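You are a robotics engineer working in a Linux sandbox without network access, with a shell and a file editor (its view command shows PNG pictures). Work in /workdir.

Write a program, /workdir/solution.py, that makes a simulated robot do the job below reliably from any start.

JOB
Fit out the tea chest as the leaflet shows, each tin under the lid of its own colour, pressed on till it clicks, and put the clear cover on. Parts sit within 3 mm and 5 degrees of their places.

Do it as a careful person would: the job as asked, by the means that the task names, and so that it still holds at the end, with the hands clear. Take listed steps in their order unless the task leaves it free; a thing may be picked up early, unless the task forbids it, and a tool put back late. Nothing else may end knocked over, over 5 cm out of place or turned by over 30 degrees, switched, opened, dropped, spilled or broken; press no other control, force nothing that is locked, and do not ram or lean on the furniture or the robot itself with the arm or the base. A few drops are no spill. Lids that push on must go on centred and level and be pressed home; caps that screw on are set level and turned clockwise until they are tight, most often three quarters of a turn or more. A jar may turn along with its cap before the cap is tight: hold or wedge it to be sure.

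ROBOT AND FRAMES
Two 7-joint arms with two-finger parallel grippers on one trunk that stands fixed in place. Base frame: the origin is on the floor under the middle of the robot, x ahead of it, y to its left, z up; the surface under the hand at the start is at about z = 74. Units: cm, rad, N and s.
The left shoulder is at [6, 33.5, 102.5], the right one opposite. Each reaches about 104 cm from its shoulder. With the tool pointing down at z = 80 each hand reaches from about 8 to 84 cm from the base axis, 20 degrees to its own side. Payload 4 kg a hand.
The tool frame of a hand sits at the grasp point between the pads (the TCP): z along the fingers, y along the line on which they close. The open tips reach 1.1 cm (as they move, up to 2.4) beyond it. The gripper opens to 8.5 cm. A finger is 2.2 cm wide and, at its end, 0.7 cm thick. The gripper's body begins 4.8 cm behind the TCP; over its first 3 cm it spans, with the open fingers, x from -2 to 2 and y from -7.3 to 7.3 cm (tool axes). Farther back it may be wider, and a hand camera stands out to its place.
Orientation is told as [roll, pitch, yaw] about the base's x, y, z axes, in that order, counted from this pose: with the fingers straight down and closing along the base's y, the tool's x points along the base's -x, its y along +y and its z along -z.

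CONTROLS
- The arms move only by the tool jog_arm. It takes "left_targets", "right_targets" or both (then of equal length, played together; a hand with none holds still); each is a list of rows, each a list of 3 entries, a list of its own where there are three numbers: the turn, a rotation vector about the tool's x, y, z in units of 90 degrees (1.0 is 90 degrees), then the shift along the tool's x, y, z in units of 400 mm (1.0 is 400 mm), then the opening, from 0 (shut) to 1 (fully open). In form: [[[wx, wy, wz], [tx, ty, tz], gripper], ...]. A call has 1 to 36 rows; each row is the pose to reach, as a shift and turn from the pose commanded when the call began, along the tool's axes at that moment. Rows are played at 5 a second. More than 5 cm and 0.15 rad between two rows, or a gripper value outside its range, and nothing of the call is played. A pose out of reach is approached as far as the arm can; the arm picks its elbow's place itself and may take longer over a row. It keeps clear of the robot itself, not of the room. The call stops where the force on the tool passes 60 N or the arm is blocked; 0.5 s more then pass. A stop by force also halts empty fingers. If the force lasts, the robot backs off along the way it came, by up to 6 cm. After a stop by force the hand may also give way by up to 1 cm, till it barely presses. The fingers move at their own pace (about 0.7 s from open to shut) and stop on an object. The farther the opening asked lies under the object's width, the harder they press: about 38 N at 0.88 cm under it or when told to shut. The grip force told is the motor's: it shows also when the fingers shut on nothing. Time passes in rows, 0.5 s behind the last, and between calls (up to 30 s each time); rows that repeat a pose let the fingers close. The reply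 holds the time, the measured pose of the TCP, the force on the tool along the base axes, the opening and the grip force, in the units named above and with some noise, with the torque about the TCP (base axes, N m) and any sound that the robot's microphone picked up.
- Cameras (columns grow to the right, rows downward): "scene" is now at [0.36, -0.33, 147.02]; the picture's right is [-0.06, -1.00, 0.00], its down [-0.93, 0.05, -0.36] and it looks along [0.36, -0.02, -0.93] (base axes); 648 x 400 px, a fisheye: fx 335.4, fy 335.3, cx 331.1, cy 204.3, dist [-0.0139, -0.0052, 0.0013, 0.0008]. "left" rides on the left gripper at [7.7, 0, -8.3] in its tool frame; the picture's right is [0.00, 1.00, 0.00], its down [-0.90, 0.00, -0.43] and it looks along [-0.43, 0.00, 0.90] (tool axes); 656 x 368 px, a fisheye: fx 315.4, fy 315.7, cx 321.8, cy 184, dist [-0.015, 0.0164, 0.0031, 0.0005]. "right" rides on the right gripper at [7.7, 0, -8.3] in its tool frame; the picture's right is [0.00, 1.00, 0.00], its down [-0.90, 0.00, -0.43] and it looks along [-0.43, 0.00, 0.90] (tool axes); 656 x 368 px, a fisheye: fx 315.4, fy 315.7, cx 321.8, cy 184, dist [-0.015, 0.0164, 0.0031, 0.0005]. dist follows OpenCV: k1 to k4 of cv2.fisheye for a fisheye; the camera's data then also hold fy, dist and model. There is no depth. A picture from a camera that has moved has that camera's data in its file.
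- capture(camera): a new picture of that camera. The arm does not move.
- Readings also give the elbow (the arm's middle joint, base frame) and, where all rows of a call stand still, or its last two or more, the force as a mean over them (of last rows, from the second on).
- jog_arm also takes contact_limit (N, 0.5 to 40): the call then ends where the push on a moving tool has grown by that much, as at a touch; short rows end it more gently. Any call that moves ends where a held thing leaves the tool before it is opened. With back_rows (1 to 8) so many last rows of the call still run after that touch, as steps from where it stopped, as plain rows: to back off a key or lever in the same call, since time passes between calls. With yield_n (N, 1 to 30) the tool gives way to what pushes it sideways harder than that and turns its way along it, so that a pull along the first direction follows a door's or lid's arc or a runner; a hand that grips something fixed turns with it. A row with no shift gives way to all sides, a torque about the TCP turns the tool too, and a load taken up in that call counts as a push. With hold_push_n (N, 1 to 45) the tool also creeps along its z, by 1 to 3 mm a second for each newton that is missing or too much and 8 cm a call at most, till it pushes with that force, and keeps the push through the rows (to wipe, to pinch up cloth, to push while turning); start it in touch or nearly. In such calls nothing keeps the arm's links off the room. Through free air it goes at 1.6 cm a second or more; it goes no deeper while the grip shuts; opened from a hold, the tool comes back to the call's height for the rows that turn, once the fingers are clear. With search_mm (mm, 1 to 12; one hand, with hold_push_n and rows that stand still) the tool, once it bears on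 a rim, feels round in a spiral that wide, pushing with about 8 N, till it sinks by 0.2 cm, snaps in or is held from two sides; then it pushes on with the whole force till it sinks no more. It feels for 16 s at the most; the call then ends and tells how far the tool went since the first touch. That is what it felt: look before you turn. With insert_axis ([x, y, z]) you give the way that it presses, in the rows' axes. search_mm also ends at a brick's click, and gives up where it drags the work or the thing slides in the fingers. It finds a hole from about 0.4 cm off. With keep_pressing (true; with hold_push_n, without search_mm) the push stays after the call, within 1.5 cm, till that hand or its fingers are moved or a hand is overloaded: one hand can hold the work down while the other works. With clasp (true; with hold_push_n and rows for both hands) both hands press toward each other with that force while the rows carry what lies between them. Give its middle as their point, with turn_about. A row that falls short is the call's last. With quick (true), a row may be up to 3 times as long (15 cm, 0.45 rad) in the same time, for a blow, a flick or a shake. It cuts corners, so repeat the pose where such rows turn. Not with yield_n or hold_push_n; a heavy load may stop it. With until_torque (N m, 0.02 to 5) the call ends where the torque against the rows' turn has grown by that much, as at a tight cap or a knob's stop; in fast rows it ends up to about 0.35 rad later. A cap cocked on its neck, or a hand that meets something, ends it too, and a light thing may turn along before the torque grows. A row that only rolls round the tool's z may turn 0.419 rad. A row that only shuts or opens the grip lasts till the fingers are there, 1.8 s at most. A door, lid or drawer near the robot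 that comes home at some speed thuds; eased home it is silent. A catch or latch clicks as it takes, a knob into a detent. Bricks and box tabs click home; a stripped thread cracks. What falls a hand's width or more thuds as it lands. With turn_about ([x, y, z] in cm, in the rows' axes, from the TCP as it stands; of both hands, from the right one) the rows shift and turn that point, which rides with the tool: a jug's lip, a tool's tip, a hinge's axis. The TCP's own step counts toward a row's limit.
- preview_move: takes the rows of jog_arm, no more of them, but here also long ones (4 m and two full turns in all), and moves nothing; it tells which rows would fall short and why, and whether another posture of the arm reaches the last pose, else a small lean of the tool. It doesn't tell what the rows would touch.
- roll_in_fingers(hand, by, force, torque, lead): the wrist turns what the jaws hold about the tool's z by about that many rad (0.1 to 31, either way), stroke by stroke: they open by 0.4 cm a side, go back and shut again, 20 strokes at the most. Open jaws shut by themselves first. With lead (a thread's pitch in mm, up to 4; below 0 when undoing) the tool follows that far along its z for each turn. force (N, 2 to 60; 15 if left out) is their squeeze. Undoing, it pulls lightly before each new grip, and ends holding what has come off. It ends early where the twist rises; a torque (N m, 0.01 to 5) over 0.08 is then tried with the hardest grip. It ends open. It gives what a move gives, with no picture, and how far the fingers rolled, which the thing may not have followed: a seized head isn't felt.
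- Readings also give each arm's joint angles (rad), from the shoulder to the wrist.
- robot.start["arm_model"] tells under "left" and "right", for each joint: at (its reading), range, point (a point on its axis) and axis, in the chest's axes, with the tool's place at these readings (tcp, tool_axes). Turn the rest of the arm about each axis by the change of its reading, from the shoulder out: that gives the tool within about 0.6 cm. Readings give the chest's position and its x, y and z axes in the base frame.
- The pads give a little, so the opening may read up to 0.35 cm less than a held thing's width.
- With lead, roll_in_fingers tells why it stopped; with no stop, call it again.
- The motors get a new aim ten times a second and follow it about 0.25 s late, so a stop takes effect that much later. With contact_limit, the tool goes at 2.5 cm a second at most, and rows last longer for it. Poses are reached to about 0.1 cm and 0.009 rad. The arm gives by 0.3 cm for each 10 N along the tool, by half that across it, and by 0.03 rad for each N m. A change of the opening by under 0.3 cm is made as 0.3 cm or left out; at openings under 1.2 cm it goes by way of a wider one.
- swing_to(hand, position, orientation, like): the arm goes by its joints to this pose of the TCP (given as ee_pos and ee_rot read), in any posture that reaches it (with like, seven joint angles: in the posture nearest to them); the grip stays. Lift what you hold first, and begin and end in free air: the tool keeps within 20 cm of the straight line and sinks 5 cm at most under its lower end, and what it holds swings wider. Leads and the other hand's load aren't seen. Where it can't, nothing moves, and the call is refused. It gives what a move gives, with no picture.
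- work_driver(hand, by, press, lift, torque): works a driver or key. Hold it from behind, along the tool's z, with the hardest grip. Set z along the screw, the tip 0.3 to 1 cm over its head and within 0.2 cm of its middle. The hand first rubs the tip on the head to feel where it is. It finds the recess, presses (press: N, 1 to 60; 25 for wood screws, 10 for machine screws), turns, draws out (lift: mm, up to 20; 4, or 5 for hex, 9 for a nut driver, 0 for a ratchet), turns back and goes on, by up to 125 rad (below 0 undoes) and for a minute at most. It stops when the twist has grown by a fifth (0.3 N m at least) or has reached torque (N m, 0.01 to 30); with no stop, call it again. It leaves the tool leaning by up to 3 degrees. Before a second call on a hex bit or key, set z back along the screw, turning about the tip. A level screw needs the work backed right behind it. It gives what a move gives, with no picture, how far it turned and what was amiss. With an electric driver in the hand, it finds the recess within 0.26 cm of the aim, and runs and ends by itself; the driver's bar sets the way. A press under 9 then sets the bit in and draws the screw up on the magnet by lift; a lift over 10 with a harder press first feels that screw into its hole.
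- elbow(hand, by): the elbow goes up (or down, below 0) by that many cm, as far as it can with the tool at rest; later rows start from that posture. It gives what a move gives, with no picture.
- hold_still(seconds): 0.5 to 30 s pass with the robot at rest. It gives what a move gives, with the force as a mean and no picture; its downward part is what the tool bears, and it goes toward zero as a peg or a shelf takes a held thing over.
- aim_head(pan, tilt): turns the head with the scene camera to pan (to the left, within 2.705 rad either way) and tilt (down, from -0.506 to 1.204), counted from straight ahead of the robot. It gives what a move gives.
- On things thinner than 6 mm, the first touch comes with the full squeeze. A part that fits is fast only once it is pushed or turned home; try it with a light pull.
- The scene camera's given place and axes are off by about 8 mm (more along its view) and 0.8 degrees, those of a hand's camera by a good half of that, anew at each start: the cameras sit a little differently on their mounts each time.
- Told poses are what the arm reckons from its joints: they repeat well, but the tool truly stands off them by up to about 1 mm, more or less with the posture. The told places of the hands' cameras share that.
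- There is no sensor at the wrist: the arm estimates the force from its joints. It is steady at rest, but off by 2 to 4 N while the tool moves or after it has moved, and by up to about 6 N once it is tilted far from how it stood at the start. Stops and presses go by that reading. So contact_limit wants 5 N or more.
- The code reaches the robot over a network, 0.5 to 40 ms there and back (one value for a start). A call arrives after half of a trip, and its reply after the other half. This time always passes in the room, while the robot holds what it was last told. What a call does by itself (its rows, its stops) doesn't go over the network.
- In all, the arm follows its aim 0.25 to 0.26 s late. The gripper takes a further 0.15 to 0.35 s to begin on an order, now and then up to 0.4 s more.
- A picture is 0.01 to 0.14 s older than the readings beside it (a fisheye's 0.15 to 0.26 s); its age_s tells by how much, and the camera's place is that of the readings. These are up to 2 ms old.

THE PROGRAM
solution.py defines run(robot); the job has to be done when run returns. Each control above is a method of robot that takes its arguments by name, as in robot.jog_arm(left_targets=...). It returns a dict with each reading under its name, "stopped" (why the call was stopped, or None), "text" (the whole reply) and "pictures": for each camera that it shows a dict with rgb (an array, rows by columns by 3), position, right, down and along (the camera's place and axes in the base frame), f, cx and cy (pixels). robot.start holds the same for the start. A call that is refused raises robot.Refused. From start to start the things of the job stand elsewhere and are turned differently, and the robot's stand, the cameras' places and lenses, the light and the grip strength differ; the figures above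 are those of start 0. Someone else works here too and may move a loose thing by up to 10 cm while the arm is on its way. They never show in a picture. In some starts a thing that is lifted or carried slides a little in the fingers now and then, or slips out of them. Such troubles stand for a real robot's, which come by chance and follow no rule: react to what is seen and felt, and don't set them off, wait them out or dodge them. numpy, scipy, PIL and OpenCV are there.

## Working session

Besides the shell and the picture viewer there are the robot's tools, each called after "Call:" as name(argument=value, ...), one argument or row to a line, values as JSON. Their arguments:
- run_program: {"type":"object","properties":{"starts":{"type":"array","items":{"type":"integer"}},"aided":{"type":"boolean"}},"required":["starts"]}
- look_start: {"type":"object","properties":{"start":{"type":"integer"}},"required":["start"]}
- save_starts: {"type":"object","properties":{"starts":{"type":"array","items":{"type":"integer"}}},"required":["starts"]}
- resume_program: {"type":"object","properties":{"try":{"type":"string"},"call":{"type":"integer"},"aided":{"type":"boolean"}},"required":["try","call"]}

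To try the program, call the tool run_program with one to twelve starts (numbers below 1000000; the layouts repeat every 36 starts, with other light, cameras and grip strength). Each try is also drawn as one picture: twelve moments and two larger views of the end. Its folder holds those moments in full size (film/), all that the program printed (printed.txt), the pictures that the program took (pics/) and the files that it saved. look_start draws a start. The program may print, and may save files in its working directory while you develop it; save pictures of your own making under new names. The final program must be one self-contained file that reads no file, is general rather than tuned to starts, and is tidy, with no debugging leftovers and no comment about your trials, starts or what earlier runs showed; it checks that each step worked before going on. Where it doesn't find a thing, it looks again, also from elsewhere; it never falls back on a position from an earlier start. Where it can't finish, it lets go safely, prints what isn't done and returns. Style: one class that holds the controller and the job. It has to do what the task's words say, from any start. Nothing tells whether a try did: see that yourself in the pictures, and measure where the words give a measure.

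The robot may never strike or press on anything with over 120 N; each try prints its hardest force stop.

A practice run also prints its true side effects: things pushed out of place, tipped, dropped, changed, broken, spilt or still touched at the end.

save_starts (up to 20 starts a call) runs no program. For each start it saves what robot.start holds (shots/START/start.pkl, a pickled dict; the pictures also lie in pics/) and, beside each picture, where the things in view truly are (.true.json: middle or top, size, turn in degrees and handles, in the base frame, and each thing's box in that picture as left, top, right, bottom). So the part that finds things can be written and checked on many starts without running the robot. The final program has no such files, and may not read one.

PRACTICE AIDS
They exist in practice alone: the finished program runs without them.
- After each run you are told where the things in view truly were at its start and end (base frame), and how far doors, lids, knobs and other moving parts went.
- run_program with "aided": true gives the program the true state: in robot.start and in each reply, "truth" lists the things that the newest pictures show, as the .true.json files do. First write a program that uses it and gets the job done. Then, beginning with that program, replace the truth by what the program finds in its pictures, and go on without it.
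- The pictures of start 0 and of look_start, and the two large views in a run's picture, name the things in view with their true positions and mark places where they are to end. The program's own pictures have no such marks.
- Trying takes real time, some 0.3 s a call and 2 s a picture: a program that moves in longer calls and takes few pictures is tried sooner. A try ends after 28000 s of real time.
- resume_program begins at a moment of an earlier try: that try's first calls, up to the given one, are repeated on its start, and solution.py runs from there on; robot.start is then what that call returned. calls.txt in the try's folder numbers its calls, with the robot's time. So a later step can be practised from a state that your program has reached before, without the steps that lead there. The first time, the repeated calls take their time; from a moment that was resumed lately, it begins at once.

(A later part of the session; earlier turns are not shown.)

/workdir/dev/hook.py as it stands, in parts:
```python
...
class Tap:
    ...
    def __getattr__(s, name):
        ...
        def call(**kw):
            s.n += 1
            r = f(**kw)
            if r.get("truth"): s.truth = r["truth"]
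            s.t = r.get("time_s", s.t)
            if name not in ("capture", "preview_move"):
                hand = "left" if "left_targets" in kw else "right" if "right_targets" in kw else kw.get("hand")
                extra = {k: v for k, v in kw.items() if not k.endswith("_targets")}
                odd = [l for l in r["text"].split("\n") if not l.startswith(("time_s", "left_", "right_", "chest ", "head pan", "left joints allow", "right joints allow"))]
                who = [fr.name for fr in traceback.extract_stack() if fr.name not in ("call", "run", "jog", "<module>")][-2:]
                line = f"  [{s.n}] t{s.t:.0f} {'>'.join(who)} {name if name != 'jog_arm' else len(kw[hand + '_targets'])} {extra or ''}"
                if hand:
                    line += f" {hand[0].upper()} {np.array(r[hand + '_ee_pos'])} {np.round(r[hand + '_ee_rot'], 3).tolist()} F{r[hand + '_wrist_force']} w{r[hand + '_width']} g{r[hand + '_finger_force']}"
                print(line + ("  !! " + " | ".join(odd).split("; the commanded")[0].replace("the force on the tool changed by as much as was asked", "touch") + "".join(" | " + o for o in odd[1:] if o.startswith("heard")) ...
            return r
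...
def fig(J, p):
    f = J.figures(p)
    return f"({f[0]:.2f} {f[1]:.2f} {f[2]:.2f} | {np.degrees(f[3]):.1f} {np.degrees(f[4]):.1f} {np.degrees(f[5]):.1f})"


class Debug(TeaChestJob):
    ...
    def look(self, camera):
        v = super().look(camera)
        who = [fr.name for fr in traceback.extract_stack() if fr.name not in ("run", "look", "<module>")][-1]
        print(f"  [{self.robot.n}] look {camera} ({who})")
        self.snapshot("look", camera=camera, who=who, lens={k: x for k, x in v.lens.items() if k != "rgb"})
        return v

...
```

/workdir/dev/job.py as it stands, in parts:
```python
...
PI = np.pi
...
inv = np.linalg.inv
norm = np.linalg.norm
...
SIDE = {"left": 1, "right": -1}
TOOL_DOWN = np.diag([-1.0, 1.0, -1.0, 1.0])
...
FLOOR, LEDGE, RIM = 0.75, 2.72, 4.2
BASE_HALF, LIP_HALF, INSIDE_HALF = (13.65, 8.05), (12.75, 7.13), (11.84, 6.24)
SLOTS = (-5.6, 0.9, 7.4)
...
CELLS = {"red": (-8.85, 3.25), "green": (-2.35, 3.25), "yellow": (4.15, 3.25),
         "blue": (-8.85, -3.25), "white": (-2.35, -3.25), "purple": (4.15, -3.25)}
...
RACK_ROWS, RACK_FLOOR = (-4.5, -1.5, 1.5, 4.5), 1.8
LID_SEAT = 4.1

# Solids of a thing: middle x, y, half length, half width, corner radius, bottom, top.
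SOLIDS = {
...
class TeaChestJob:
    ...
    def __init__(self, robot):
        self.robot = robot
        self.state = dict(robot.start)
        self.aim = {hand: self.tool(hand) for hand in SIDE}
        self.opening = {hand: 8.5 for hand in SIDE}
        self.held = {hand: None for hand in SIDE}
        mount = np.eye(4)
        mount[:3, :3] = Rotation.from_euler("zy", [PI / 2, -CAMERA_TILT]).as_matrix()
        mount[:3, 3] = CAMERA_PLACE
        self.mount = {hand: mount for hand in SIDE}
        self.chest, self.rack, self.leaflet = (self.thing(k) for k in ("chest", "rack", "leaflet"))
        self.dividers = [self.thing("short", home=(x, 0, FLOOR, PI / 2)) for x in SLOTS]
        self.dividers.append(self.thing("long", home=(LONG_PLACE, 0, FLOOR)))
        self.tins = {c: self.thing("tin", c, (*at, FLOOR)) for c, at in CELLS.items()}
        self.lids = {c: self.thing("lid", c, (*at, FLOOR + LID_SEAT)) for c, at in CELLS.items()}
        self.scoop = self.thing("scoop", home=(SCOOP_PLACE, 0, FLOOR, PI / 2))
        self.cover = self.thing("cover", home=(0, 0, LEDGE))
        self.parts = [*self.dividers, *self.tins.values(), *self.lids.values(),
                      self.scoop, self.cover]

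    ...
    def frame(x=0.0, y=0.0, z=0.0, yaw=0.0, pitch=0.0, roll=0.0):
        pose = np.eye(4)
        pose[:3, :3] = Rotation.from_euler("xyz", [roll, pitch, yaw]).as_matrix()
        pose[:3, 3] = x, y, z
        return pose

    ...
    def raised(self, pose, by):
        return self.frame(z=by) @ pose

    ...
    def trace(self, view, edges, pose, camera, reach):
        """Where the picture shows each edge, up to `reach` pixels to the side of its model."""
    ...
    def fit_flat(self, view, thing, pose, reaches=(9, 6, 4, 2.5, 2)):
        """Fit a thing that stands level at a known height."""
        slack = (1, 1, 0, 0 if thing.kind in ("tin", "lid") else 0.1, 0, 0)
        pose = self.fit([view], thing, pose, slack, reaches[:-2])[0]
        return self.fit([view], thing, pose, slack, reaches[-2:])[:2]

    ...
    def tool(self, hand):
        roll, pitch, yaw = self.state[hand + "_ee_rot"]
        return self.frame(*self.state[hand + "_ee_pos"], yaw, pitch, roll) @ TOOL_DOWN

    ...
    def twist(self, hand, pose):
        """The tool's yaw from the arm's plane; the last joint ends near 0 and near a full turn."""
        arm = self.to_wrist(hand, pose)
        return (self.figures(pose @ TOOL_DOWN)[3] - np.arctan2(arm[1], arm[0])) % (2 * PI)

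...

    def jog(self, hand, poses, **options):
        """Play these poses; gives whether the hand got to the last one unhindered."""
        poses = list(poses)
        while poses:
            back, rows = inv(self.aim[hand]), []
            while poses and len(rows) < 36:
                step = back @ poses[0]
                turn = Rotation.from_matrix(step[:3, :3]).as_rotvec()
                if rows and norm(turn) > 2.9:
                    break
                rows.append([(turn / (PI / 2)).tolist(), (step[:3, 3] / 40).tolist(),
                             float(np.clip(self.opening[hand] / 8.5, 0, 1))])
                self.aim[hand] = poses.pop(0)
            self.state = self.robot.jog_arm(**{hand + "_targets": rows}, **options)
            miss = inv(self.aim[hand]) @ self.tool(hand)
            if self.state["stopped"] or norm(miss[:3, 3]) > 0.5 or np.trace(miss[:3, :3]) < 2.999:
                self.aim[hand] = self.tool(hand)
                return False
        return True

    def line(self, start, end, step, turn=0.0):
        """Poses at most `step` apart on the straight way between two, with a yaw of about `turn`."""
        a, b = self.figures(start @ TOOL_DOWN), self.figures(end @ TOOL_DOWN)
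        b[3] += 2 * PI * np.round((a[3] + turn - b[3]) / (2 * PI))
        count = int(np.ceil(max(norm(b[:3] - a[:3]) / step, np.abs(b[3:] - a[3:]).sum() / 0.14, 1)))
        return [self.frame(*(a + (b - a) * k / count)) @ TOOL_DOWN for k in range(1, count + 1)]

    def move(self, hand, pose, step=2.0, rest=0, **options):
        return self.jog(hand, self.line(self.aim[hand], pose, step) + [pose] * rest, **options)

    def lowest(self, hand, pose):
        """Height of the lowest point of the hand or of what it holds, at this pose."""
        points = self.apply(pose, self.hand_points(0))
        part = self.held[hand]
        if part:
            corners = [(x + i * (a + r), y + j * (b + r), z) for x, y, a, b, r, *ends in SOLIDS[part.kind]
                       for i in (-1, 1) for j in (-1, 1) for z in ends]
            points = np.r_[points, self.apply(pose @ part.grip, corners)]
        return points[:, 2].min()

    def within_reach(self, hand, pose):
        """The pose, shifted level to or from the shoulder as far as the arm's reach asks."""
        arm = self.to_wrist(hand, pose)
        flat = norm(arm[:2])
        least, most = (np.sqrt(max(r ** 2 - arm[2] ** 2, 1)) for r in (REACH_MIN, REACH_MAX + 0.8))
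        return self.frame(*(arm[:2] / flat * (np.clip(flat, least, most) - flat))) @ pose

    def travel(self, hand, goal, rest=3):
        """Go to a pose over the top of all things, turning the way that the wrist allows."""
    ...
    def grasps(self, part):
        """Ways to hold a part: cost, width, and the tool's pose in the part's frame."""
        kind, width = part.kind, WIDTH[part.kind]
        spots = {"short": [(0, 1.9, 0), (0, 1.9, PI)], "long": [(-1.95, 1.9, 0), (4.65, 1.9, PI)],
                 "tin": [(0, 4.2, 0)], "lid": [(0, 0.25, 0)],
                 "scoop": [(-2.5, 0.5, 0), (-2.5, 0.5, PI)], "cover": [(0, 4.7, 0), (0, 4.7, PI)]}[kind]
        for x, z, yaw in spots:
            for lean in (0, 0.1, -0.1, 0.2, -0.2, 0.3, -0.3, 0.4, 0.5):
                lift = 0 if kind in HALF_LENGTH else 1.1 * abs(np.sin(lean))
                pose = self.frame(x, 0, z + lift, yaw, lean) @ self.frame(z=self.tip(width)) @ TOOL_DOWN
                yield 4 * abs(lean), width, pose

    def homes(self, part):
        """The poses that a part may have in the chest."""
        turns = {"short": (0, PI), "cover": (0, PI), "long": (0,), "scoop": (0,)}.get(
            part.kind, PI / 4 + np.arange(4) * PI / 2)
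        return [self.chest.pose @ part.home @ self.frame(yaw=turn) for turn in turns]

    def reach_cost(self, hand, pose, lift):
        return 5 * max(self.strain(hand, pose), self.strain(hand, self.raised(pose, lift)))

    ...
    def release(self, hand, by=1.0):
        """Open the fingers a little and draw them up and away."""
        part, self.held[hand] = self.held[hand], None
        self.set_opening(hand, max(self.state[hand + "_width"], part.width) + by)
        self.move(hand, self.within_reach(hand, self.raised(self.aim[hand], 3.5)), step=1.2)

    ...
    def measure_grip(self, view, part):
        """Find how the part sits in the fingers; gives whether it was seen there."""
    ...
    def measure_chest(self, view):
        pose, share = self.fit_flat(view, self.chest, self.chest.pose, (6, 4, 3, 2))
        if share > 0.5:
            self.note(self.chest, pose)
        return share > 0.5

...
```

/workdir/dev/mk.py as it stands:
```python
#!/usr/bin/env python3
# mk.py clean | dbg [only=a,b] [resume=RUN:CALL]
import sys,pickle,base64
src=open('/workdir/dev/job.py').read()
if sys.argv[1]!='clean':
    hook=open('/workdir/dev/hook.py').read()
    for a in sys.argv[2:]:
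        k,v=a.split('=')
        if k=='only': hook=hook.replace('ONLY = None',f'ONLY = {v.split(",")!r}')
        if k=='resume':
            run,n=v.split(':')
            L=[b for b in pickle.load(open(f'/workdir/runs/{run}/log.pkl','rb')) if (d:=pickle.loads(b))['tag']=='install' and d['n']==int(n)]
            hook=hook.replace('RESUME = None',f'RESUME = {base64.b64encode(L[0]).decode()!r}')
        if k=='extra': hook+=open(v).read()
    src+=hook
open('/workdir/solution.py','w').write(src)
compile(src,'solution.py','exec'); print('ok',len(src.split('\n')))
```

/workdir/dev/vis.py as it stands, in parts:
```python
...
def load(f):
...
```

View /workdir/dev/a.png

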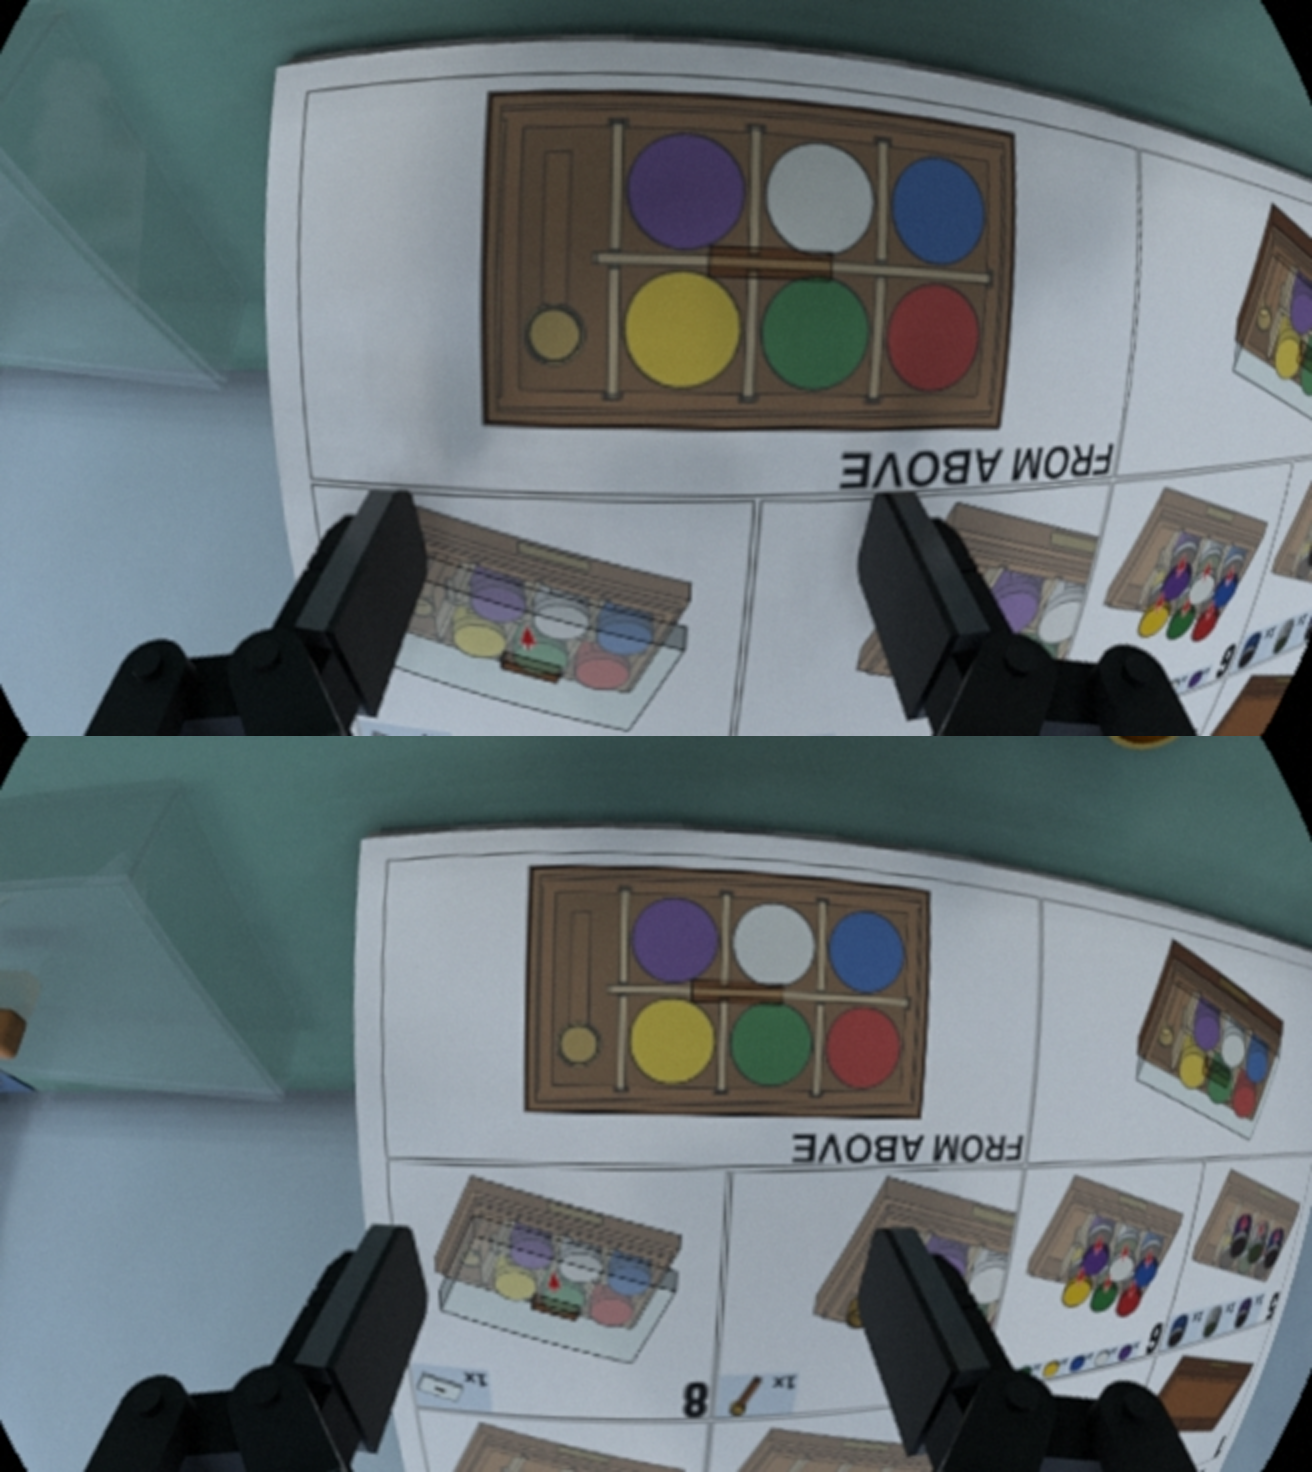

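```bash
cd /workdir/dev && cat > t7.py <<'E'
from off import *
d=pickle.load(open('../runs/005_start0/leaf_a.pkl','rb')); p=d['pic']
K=np.array([[p['f'],0,p['cx']],[0,p['fy'],p['cy']],[0,0,1]]); D=np.array(p['dist'])
# outer corners (2x px) : +x,-y ; -x,-y ; -x,+y ; +x,+y
c=(np.array([(489,93),(1015,133),(999,428),(483,423)],float)+0.5)/2-0.5
u=cv2.fisheye.undistortPoints(c[None],K,D)[0]
W=np.array([(13.65,-8.05),(-13.65,-8.05),(-13.65,8.05),(13.65,8.05)])
H=cv2.getPerspectiveTransform(W.astype('f'),u.astype('f'))
S=50; xs=np.arange(-15,15,1/S); ys=np.arange(9,-9,-1/S); g=np.stack(np.meshgrid(xs,ys),-1)
q=cv2.perspectiveTransform(g.reshape(1,-1,2),H); px=cv2.fisheye.distortPoints(q,K,D).reshape(g.shape).astype('f')
im=cv2.remap(p['rgb'][:,:,::-1],px[...,0],px[...,1],cv2.INTER_CUBIC); im=np.clip(im*2.0,0,255).astype(np.uint8)
P=lambda x,y:(int(round((x+15)*S)),int(round((9-y)*S)))
for x,y in CELLS.values(): cv2.circle(im,P(x,y),int(2.75*S),(0,255,0),1)
for x in SLOTS: cv2.rectangle(im,P(x-.25,-6.55),P(x+.25,6.55),(255,0,0),1)
cv2.rectangle(im,P(-1.85-10.3,-.25),P(-1.85+10.3,.25),(255,0,0),1)
cv2.rectangle(im,P(9.55,-5),P(10.75,2.2),(0,0,255),1); cv2.circle(im,P(10.15,3.55),int(1.45*S),(0,0,255),1)
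for a,b in (BASE_HALF,LIP_HALF,INSIDE_HALF): cv2.rectangle(im,P(-a,-b),P(a,b),(255,255,0),1)
cv2.imwrite('a.png',im)
E
python3 t7.py
```

```text
(no output)
```

View /workdir/dev/a.png

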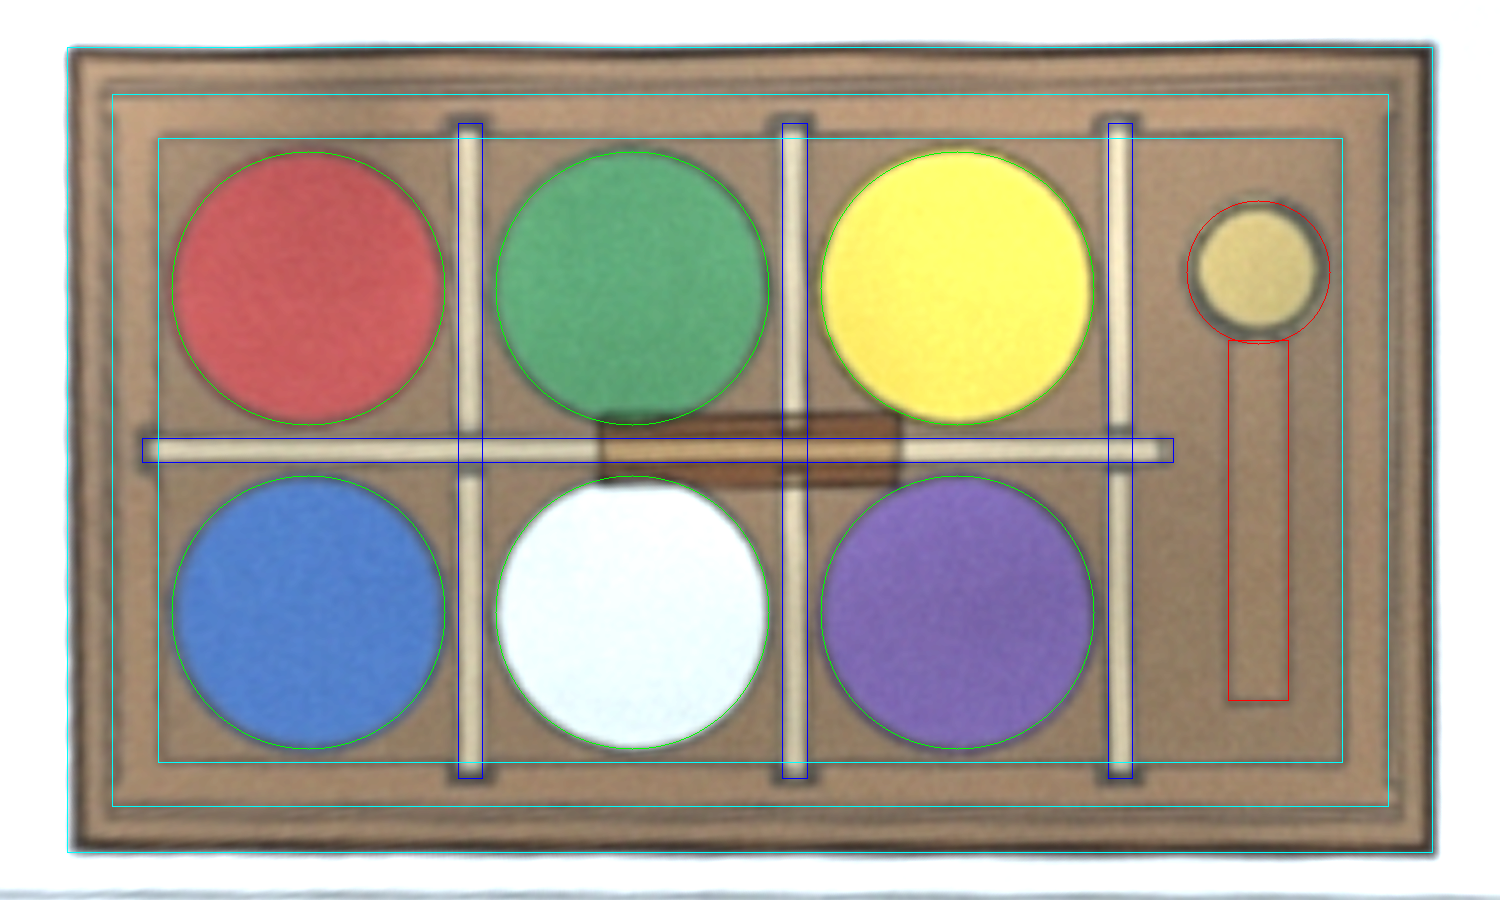

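```bash
cd /workdir && python3 - <<'E'
import re
p='/workdir/dev/job.py'; s=open(p).read()
s=s.replace('''        self.aim = {hand: self.tool(hand) for hand in SIDE}
''','')
old=s[s.index('    def jog(self'):s.index('    def line(self')]
new='''    def jog(self, hand, poses, **options):
        """Play these poses; gives whether the hand got to the last one unhindered."""
        poses = list(poses)
        while poses:
            back, rows = inv(self.tool(hand)), []
            while poses and len(rows) < 36:
                step = back @ poses[0]
                turn = Rotation.from_matrix(step[:3, :3]).as_rotvec()
                if rows and norm(turn) > 2.9:
                    break
                rows.append([(turn / (PI / 2)).tolist(), (step[:3, 3] / 40).tolist(),
                             float(np.clip(self.opening[hand] / 8.5, 0, 1))])
                aim = poses.pop(0)
            self.state = self.robot.jog_arm(**{hand + "_targets": rows}, **options)
            miss = inv(aim) @ self.tool(hand)
            if self.state["stopped"] or norm(miss[:3, 3]) > 1.0 or np.trace(miss[:3, :3]) < 2.997:
                return False
        return True

'''
s=s.replace(old,new)
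s=s.replace("self.aim[hand] = self.tool(hand)\n                short","short")
s=s.replace("self.aim[hand]","self.tool(hand)")
s=s.replace('''    def lowest(self, hand, pose):''','''    def settle(self, hand, pose, **options):
        """Make up for what the arm has fallen short of this pose."""
        for _ in range(3):
            miss = inv(pose) @ self.tool(hand)
            if norm(miss[:2, 3]) < 0.04 and abs(miss[2, 3]) < 0.08 and np.trace(miss[:3, :3]) > 3 - 0.005 ** 2:
                break
            if not self.move(hand, pose, **options):
                break

    def lowest(self, hand, pose):''')
s=s.replace('"scoop": [(-2.5, 0.5, 0), (-2.5, 0.5, PI)]','"scoop": [(-3.8, 0.7, 0), (-3.8, 0.7, PI)]')
s=s.replace('''        turns = {"short": (0, PI), "cover": (0, PI), "long": (0,), "scoop": (0,)}.get(
            part.kind, PI / 4 + np.arange(4) * PI / 2)
''','''        if part.kind == "scoop":
            return [self.chest.pose @ part.home @ self.frame(5, pitch=SCOOP_TILT) @ self.frame(-5)]
        turns = {"short": (0, PI), "cover": (0, PI), "long": (0,)}.get(part.kind, PI / 4 + np.arange(4) * PI / 2)
''')
s=s.replace("LID_SEAT = 4.1\n","LID_SEAT = 4.1\nSCOOP_TILT = 0.29\n")
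open(p,'w').write(s)
E
cat > dev/x1.py <<'E'

class Debug(Debug):
    def place(self, hand, part):
        now = self.twist(hand, self.tool(hand))
        home = min(self.homes(part), key=lambda h: self.reach_cost(hand, h @ inv(part.grip), 5)
                   + 0.15 * abs(self.twist(hand, h @ inv(part.grip)) - now)
                   + 0.15 * abs(self.twist(hand, h @ inv(part.grip)) - PI))
        home = inv(self.chest.pose) @ home
        depth = {"lid": 1.1, "cover": 3.5, "tin": 3.45}.get(part.kind, RIM - FLOOR)
        hover = self.raised(self.chest.pose @ home @ inv(part.grip), depth + 2.5)
        if part.kind == "lid":
            hover = self.raised(hover, 1.0) @ self.frame(x=-3.0)
        part.pose = None
        self.travel(hand, self.within_reach(hand, hover))
        view = self.look(hand)
        self.measure_grip(view, part)
        self.measure_chest(view)
        target = self.chest.pose @ home
        if part.kind == "lid":
            tin = self.tins[part.colour]
            pose, share = self.fit_flat(view, tin, tin.pose)
            tin.pose = pose
            target[:2, 3] = tin.pose[:2, 3]
        goal = target @ inv(part.grip)
        print("    goal", fig(self, goal @ TOOL_DOWN))
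        self.move(hand, self.raised(goal, depth + 0.5), step=1.2)
        self.settle(hand, self.raised(goal, depth + 0.5))
        if part.kind == "lid":
            self.move(hand, self.raised(goal, -0.1), step=0.4, contact_limit=8)
            self.jog(hand, [self.tool(hand)] * 8, hold_push_n=28)
            self.robot.hold_still(seconds=0.5, ) 
            self.jog(hand, [self.tool(hand)] * 3)
            goal = self.chest.pose @ home @ inv(part.grip)
            print("    goal", fig(self, goal @ TOOL_DOWN))
            self.move(hand, self.raised(self.tool(hand), 0.3))
            self.move(hand, self.raised(self.tool(hand), 0.3))
            self.settle(hand, self.raised(goal, 0.2), contact_limit=8)
            self.move(hand, goal, contact_limit=8)
        elif part.kind == "scoop":
            self.move(hand, self.raised(goal, 0.5), step=0.4, contact_limit=6)
            self.settle(hand, self.raised(goal, 0.5))
            self.move(hand, self.raised(goal, -0.03), step=0.4, contact_limit=6)
            self.look(hand)
        else:
            self.move(hand, self.raised(goal, 1.9), step=0.4, contact_limit=6)
            self.settle(hand, self.raised(goal, 1.9))
            self.look(hand)
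            self.move(hand, self.raised(goal, -0.2), step=0.4, contact_limit=8)
        self.release(hand, 0.4 if part.kind == "scoop" else 1.0)
        self.move(hand, self.raised(self.tool(hand), 3), rest=2)
        view = self.look(hand)
        self.measure_chest(view)
        part.pose = self.fit_flat(view, part, self.chest.pose @ part.home)[0]
        print("RESULT", part.name, fig(self, inv(self.chest.pose) @ part.pose))
        return True
E
sed -i 's/hand = "left" if "left_targets" in kw else "right" if "right_targets" in kw else kw.get("hand")/hand = s.hand = "left" if "left_targets" in kw else "right" if "right_targets" in kw else kw.get("hand", s.__dict__.get("hand"))/' dev/hook.py
dev/mk.py dbg resume=009_start0:212 extra=dev/x1.py
```

```text
ok 1098
```

Call:
resume_program(
  try="009_start0",
  call=212,
  aided=true,
)

```text
start 0: the program ran to its end; ended at 475 s after 66 calls; force stops 0; side effects: none; picture: runs/010_start0/film.png
truly, at the start (base frame, cm): tea chest middle [50.7, 1.6, 76.1], turned -79.0 degrees; short divider middle [61.6, 26.9, 77.5], turned -91.0 degrees; short divider middle [64.6, 26.8, 77.5], turned -91.0 degrees; short divider middle [67.6, 26.8, 77.5], turned -91.0 degrees; long divider middle [70.6, 26.7, 77.5], turned -91.0 degrees; red tea tin middle [56.4, 53.4, 76.6], turned -93.0 degrees; green tea tin middle [30.5, 16.1, 76.6], turned 10.0 degrees; yellow tea tin middle [28.3, 40.9, 76.6], turned 19.0 degrees; blue tea tin middle [50.2, 34.6, 76.6], turned -108.0 degrees; white tea tin middle [54.9, 22.3, 76.6], turned 67.0 degrees; purple tea tin middle [56.4, 44.7, 76.6], turned 112.0 degrees; tea scoop middle [69.8, 6.8, 75.1], turned -161.0 degrees; clear chest cover middle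 [79.7, -35.8, 77.0], turned 78.0 degrees; red tin lid middle [45.9, -39.9, 74.6], turned -133.0 degrees; green tin lid middle [62.5, -49.6, 74.6], turned 58.0 degrees; yellow tin lid middle [41.2, -23.0, 74.6], turned 61.0 degrees
truly, at the end (base frame, cm): tea chest middle [50.6, 1.6, 76.1], turned -79.0 degrees; short divider middle [49.4, 7.1, 76.4], turned -169.0 degrees; short divider middle [50.8, 0.7, 76.4], turned -169.0 degrees; short divider middle [52.1, -5.6, 76.4], turned -169.0 degrees; long divider middle [50.2, 3.5, 76.4], turned -78.0 degrees; red tea tin middle [52.3, 11.1, 77.3], turned -156.0 degrees; green tea tin middle [53.3, 4.7, 77.3], turned 12.0 degrees; yellow tea tin middle [54.7, -1.7, 77.3], turned -42.0 degrees; blue tea tin middle [45.7, 9.7, 77.3], turned -146.0 degrees; white tea tin middle [46.9, 3.5, 77.3], turned 42.0 degrees; purple tea tin middle [48.2, -3.3, 77.3], turned 54.0 degrees; tea scoop middle [52.6, -8.4, 75.8], turned -78.0 degrees; clear chest cover middle [50.7, 1.6, 79.8], turned 101.0 degrees; red tin lid middle [52.3, 11.1, 79.6], turned -85.0 degrees; green tin lid middle [53.3, 4.7, 79.6], turned 118.0 degrees; yellow tin lid middle [54.7, -1.7, 79.6], turned 78.0 degrees
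RESULT purple lid (4.35 -3.37 4.85 | 0.0 0.0 0.0)
RESULT scoop (10.15 0.03 0.75 | 90.5 0.0 0.0)
RESULT cover (-0.04 0.06 2.72 | -0.1 0.0 0.0)
The tea chest is fitted out.
calls 278 cpu 3 robot time 475.2
```

```bash
cd /workdir; d=$(ls -d runs/* | tail -1); echo $d; sed -n '12,200p' $d/log.txt | cut -c1-190
```

```text
runs/010_start0
  [218] t390 pick>move 3  R [ 52.21 -20.75  78.28] [0.002, 0.002, -2.615] F[0.9, 2.6, -0.6] w5.52 g35.4
  [219] t393 place>travel 12  R [46.63 -5.74 85.58] [0.003, -0.002, -2.159] F[-0.8, 1.2, -1.8] w5.52 g35.0
  [220] look right (place)
    fit purple lid 0.70 (46.61 -5.81 83.35 | -123.7 -0.0 0.2)
    fit chest 0.97 (50.64 1.49 74.00 | -78.6 0.0 0.0) err[ 0.04 -0.11  0.  ] 0.4deg
    fit chest 0.97 (50.64 1.49 74.00 | -78.6 0.0 0.0) err[ 0.04 -0.11  0.  ] 0.4deg
    fit purple tin 0.88 (48.20 -3.07 74.75 | 146.4 0.0 0.0) err[ 0.   -0.07  0.05]
    fit purple tin 0.78 (48.20 -3.06 74.75 | 146.4 0.0 0.0) err[ 0.   -0.06  0.05]
    goal (48.23 -3.00 81.08 | -123.6 -0.1 0.0)
  [221] t395 place>move 4  R [48.2  -2.99 82.68] [0.003, -0.002, -2.15] F[0.6, 0.8, -0.8] w5.52 g35.8
  [222] t395 settle>move 1  R [48.2 -3.  82.7] [-0.005, -0.007, -2.16] F[0.3, 0.5, -0.9] w5.52 g34.6
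  [223] t396 settle>move 1  R [48.31 -2.99 82.73] [0.002, -0.002, -2.159] F[-0.4, -0.2, -0.8] w5.52 g35.0
  [224] t397 settle>move 1  R [48.2  -3.   82.64] [-0.002, 0.007, -2.159] F[-0.5, 0.6, -0.4] w5.52 g35.4
  [225] t398 place>move 5 {'contact_limit': 8} R [48.25 -2.97 81.25] [0.004, 0.0, -2.15] F[-2.0, 0.0, 4.2] w5.52 g34.9
  [226] t400 install>place 8 {'hold_push_n': 28} R [48.33 -2.88 81.1 ] [0.005, 0.005, -2.151] F[-7.0, -4.2, 27.4] w5.52 g34.8  !! heard: snap
  [227] t402 install>place hold_still {'seconds': 0.5} R [48.36 -2.85 81.1 ] [0.005, 0.007, -2.15] F[-6.5, -3.8, 26.9] w5.52 g35.3
  [228] t403 install>place 3  R [48.39 -2.83 81.1 ] [0.005, 0.007, -2.15] F[-5.8, -3.1, 26.4] w5.52 g35.3
    goal (48.31 -3.16 81.08 | -123.6 -0.1 0.0)
  [229] t403 place>move 1  R [48.4  -2.83 81.1 ] [0.005, 0.01, -2.151] F[-3.2, -0.6, 20.4] w5.52 g35.3
  [230] t404 place>move 1  R [48.4  -2.83 81.11] [0.005, 0.01, -2.151] F[-1.7, 0.4, 15.3] w5.52 g35.5
  [231] t405 settle>move 1 {'contact_limit': 8} R [48.4  -2.85 81.11] [0.003, 0.004, -2.155] F[0.2, 4.4, 11.5] w5.52 g35.1
  [232] t405 settle>move 1 {'contact_limit': 8} R [48.25 -3.26 81.08] [0.002, -0.007, -2.164] F[-0.4, 3.9, 8.4] w5.52 g35.2
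  [233] t406 settle>move 1 {'contact_limit': 8} R [48.24 -3.3  81.08] [-0.002, -0.005, -2.154] F[-1.4, 2.7, 6.0] w5.52 g35.8
  [234] t407 place>move 1 {'contact_limit': 8} R [48.24 -3.29 81.08] [0.0, -0.007, -2.154] F[-1.6, 1.3, 6.3] w5.52 g35.8
  [235] t409 release>set_opening 2  R [48.24 -3.29 81.09] [0.002, -0.007, -2.154] F[-1.1, 1.1, -0.4] w6.52 g0.1
  [236] t410 release>move 3  R [48.24 -3.31 84.22] [-0.007, -0.01, -2.154] F[-0.9, 0.2, -0.7] w6.52 g0.1
  [237] t411 place>move 4  R [48.19 -3.38 87.24] [-0.007, -0.012, -2.154] F[0.1, 0.2, -0.7] w6.52 g0.1
  [238] look right (place)
    fit chest 0.95 (50.61 1.51 74.00 | -78.6 0.0 0.0) err[ 0.01 -0.09  0.  ] 0.4deg
    fit chest 0.96 (50.61 1.51 74.00 | -78.6 0.0 0.0) err[ 0.01 -0.09  0.  ] 0.4deg
    fit purple lid 0.76 (48.16 -3.41 78.85 | -78.6 0.0 0.0)
    fit purple lid 0.94 (48.17 -3.41 78.85 | -78.6 0.0 0.0)
RESULT purple lid (4.35 -3.37 4.85 | 0.0 0.0 0.0)
=== scoop (call 238)
    plan scoop left cost 1.1 pick (67.61 11.38 77.15 | 100.1 0.0 0.0)
  [239] t415 park>travel 17  R [ 31.77 -46.84  98.01] [0.0, 0.0, 3.135] F[-0.8, -0.8, -0.5] w6.52 g0.0
  [240] t419 pick>travel 19  L [67.62 11.38 83.66] [0.002, -0.002, 1.747] F[-0.4, 0.3, 0.6] w8.52 g0.0
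  [241] look left (pick)
    search scoop 0.92 (69.80 7.12 74.00 | -68.7 0.0 0.0) err[0.   0.32 0.  ] 2.3deg
    fit scoop 0.89 (69.72 6.80 74.00 | -70.9 0.0 0.0) err[-0.08 -0.    0.  ] 0.1deg
    fit scoop 0.88 (69.72 6.81 74.00 | -70.9 0.0 0.0) err[-0.08  0.01  0.  ] 0.1deg
    plan scoop left cost 1.1 pick (68.47 10.40 77.15 | 109.1 0.0 0.0)
  [242] t421 pick>move 5  L [68.48 10.42 79.16] [0.0, -0.002, 1.901] F[-0.6, -0.6, 0.1] w3.44 g0.0
  [243] t423 pick>move 5 {'contact_limit': 10} L [68.48 10.39 77.19] [0.0, -0.002, 1.909] F[-0.6, -0.9, 1.0] w3.44 g0.0
  [244] t424 pick>set_opening 2  L [68.47 10.39 77.19] [-0.007, 0.002, 1.909] F[-1.7, -0.5, 0.6] w1.2 g32.3
  [245] t426 pick>move 3  L [68.45 10.4  79.2 ] [-0.007, 0.0, 1.909] F[-0.9, -0.3, -0.8] w1.2 g31.5
  [246] t430 place>travel 21  L [50.18 -8.9  86.41] [0.007, -0.295, -2.944] F[0.4, -0.4, 0.0] w1.2 g32.1
  [247] look left (place)
    fit scoop 0.84 (52.92 -8.41 82.35 | 11.0 16.4 -0.5) err[ 0.02 -0.04  0.1 ] 0.0deg truetilt 17
    fit chest 0.96 (50.63 1.55 74.00 | -78.7 0.0 0.0) err[ 0.03 -0.05  0.  ] 0.3deg
    fit chest 0.96 (50.63 1.55 74.00 | -78.7 0.0 0.0) err[ 0.03 -0.05  0.  ] 0.3deg
    goal (50.10 -8.88 80.25 | -168.5 -17.1 -0.1)
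  [248] t431 place>move 2  L [50.16 -8.89 84.19] [-0.002, -0.295, -2.942] F[-0.4, 0.0, 0.6] w1.2 g32.7
  [249] t432 settle>move 1  L [50.04 -8.9  84.21] [-0.004, -0.304, -2.934] F[-0.1, -0.5, -0.1] w1.2 g32.0
  [250] t433 settle>move 1  L [50.13 -8.89 84.2 ] [-0.002, -0.295, -2.943] F[-0.2, -1.5, 0.6] w1.2 g31.8
  [251] t435 place>move 9 {'contact_limit': 6} L [50.11 -8.87 80.74] [-0.002, -0.295, -2.943] F[-1.1, 0.9, -0.1] w1.2 g31.8
  [252] t436 place>move 2 {'contact_limit': 6} L [50.12 -8.91 80.31] [-0.004, -0.3, -2.932] F[-1.7, -0.4, 1.9] w1.2 g32.2
  [253] look left (place)
  [254] t437 release>set_opening 2  L [50.12 -8.9  80.21] [-0.004, -0.3, -2.932] F[0.5, -0.6, 0.4] w1.6 g0.0
  [255] t438 release>move 3  L [50.09 -8.88 83.66] [-0.004, -0.298, -2.932] F[-0.3, 0.6, -1.2] w1.6 g0.0
  [256] t439 place>move 4  L [50.12 -8.81 86.76] [-0.004, -0.298, -2.932] F[-0.9, -0.2, 0.7] w1.6 g0.0
  [257] look left (place)
    fit chest 0.94 (50.58 1.54 74.00 | -78.8 0.0 0.0) err[-0.02 -0.06  0.  ] 0.2deg
    fit chest 0.96 (50.58 1.54 74.00 | -78.8 0.0 0.0) err[-0.02 -0.06  0.  ] 0.2deg
    fit scoop 0.73 (52.58 -8.41 74.75 | 11.5 0.0 0.0) err[-0.02 -0.01  0.05] -0.5deg
    fit scoop 0.71 (52.58 -8.41 74.75 | 11.7 0.0 0.0) err[-0.02 -0.01  0.05] -0.3deg
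RESULT scoop (10.15 0.03 0.75 | 90.5 0.0 0.0)
=== cover (call 257)
    plan cover right cost 5.8 pick (78.30 -35.52 81.36 | -97.9 17.2 0.0)
  [258] t444 park>travel 21  L [32.29 47.07 97.78] [0.004, -0.003, 3.14] F[-0.8, -0.2, 0.6] w1.6 g0.1
  [259] t449 pick>travel 18  R [ 78.14 -33.37  87.93] [0.0, 0.295, -1.703] F[0.3, 0.0, -0.2] w8.52 g0.0
  [260] look right (pick)
    search cover 0.93 (79.56 -35.60 74.00 | 79.6 0.0 0.0) err[-0.14  0.2   0.  ] 1.6deg
    fit cover 1.00 (79.68 -35.79 74.00 | 78.0 0.0 0.0) err[-0.02  0.01  0.  ] -0.0deg
    fit cover 1.00 (79.68 -35.79 74.00 | 78.0 0.0 0.0) err[-0.02  0.01  0.  ] -0.0deg
    plan cover right cost 8.1 pick (79.44 -36.94 81.38 | -102.0 28.6 0.0)
  [261] t451 pick>move 5  R [ 79.44 -36.91  83.79] [0.002, 0.503, -1.784] F[0.2, -0.2, 0.5] w3.8 g0.0
  [262] t452 pick>move 5 {'contact_limit': 10} R [ 79.42 -36.9   81.32] [0.0, 0.503, -1.784] F[-0.6, 0.7, -0.2] w3.8 g0.0
  [263] t454 pick>set_opening 2  R [ 79.4  -36.93  81.43] [0.002, 0.503, -1.782] F[-0.4, 0.4, 1.0] w1.4 g35.6
  [264] t455 pick>move 3  R [ 79.45 -36.87  83.28] [0.0, 0.501, -1.784] F[-0.1, -0.2, -3.2] w1.4 g35.4
  [265] t460 place>travel 21  R [50.67  0.18 90.27] [0.0, 0.504, -1.37] F[-0.6, 2.1, -4.5] w1.4 g35.0
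  [266] look right (place)
    fit cover 1.00 (50.44 1.33 82.77 | 101.5 -0.4 0.0) err[ 0.04  0.02 -0.13] -0.5deg
    fit chest 0.89 (50.64 1.51 74.00 | -78.7 0.0 0.0) err[ 0.04 -0.09  0.  ] 0.3deg
    fit chest 0.90 (50.64 1.51 74.00 | -78.7 0.0 0.0) err[ 0.04 -0.09  0.  ] 0.3deg
    goal (50.86 0.40 84.23 | -78.7 28.5 0.0)
  [267] t461 place>move 2  R [50.88  0.42 88.2 ] [-0.003, 0.496, -1.372] F[-1.0, 0.9, -5.3] w1.4 g35.3
  [268] t463 place>move 6 {'contact_limit': 6} R [50.83  0.44 86.1 ] [-0.002, 0.494, -1.381] F[-1.4, 1.0, -3.9] w1.4 g34.8
  [269] t463 settle>move 1  R [50.94  0.36 86.21] [0.0, 0.501, -1.37] F[-1.3, 0.6, -2.9] w1.4 g35.2
  [270] t464 settle>move 1  R [50.81  0.36 86.09] [0.0, 0.501, -1.37] F[-1.4, -0.1, -3.3] w1.4 g35.6
  [271] t465 settle>move 1  R [50.8   0.39 86.15] [0.009, 0.498, -1.375] F[-1.8, -0.6, -4.2] w1.4 g35.7
  [272] look right (place)
  [273] t466 place>move 6 {'contact_limit': 8} R [50.88  0.43 84.22] [-0.002, 0.497, -1.379] F[-1.1, 1.5, 0.8] w1.4 g35.5
  [274] t468 release>set_opening 2  R [50.89  0.41 84.23] [-0.002, 0.497, -1.377] F[-0.4, 0.7, -0.9] w2.36 g0.0
  [275] t469 release>move 3  R [50.89  0.43 87.56] [0.0, 0.495, -1.377] F[-1.3, 0.1, -2.3] w2.36 g0.1
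  [276] t471 place>move 4  R [50.93  0.43 90.53] [-0.002, 0.497, -1.379] F[0.2, -0.1, -0.6] w2.36 g0.1
  [277] look right (place)
    fit chest 0.79 (50.60 1.50 74.00 | -78.8 0.0 0.0) err[-0.  -0.1  0. ] 0.2deg
    fit chest 0.80 (50.59 1.50 74.00 | -78.8 0.0 0.0) err[-0.01 -0.1   0.  ] 0.2deg
    fit cover 1.00 (50.65 1.55 76.72 | -78.9 0.0 0.0) err[-0.05 -0.05 -0.08] 0.1deg
    fit cover 1.00 (50.65 1.55 76.72 | -78.9 0.0 0.0) err[-0.05 -0.05 -0.08] 0.1deg
RESULT cover (-0.04 0.06 2.72 | -0.1 0.0 0.0)
  [278] t475 park>travel 20  R [ 32.17 -46.99  98.27] [0.002, 0.0, -3.136] F[0.8, 1.0, -1.1] w2.36 g0.0
The tea chest is fitted out.
calls 278 cpu 3 robot time 475.2
```

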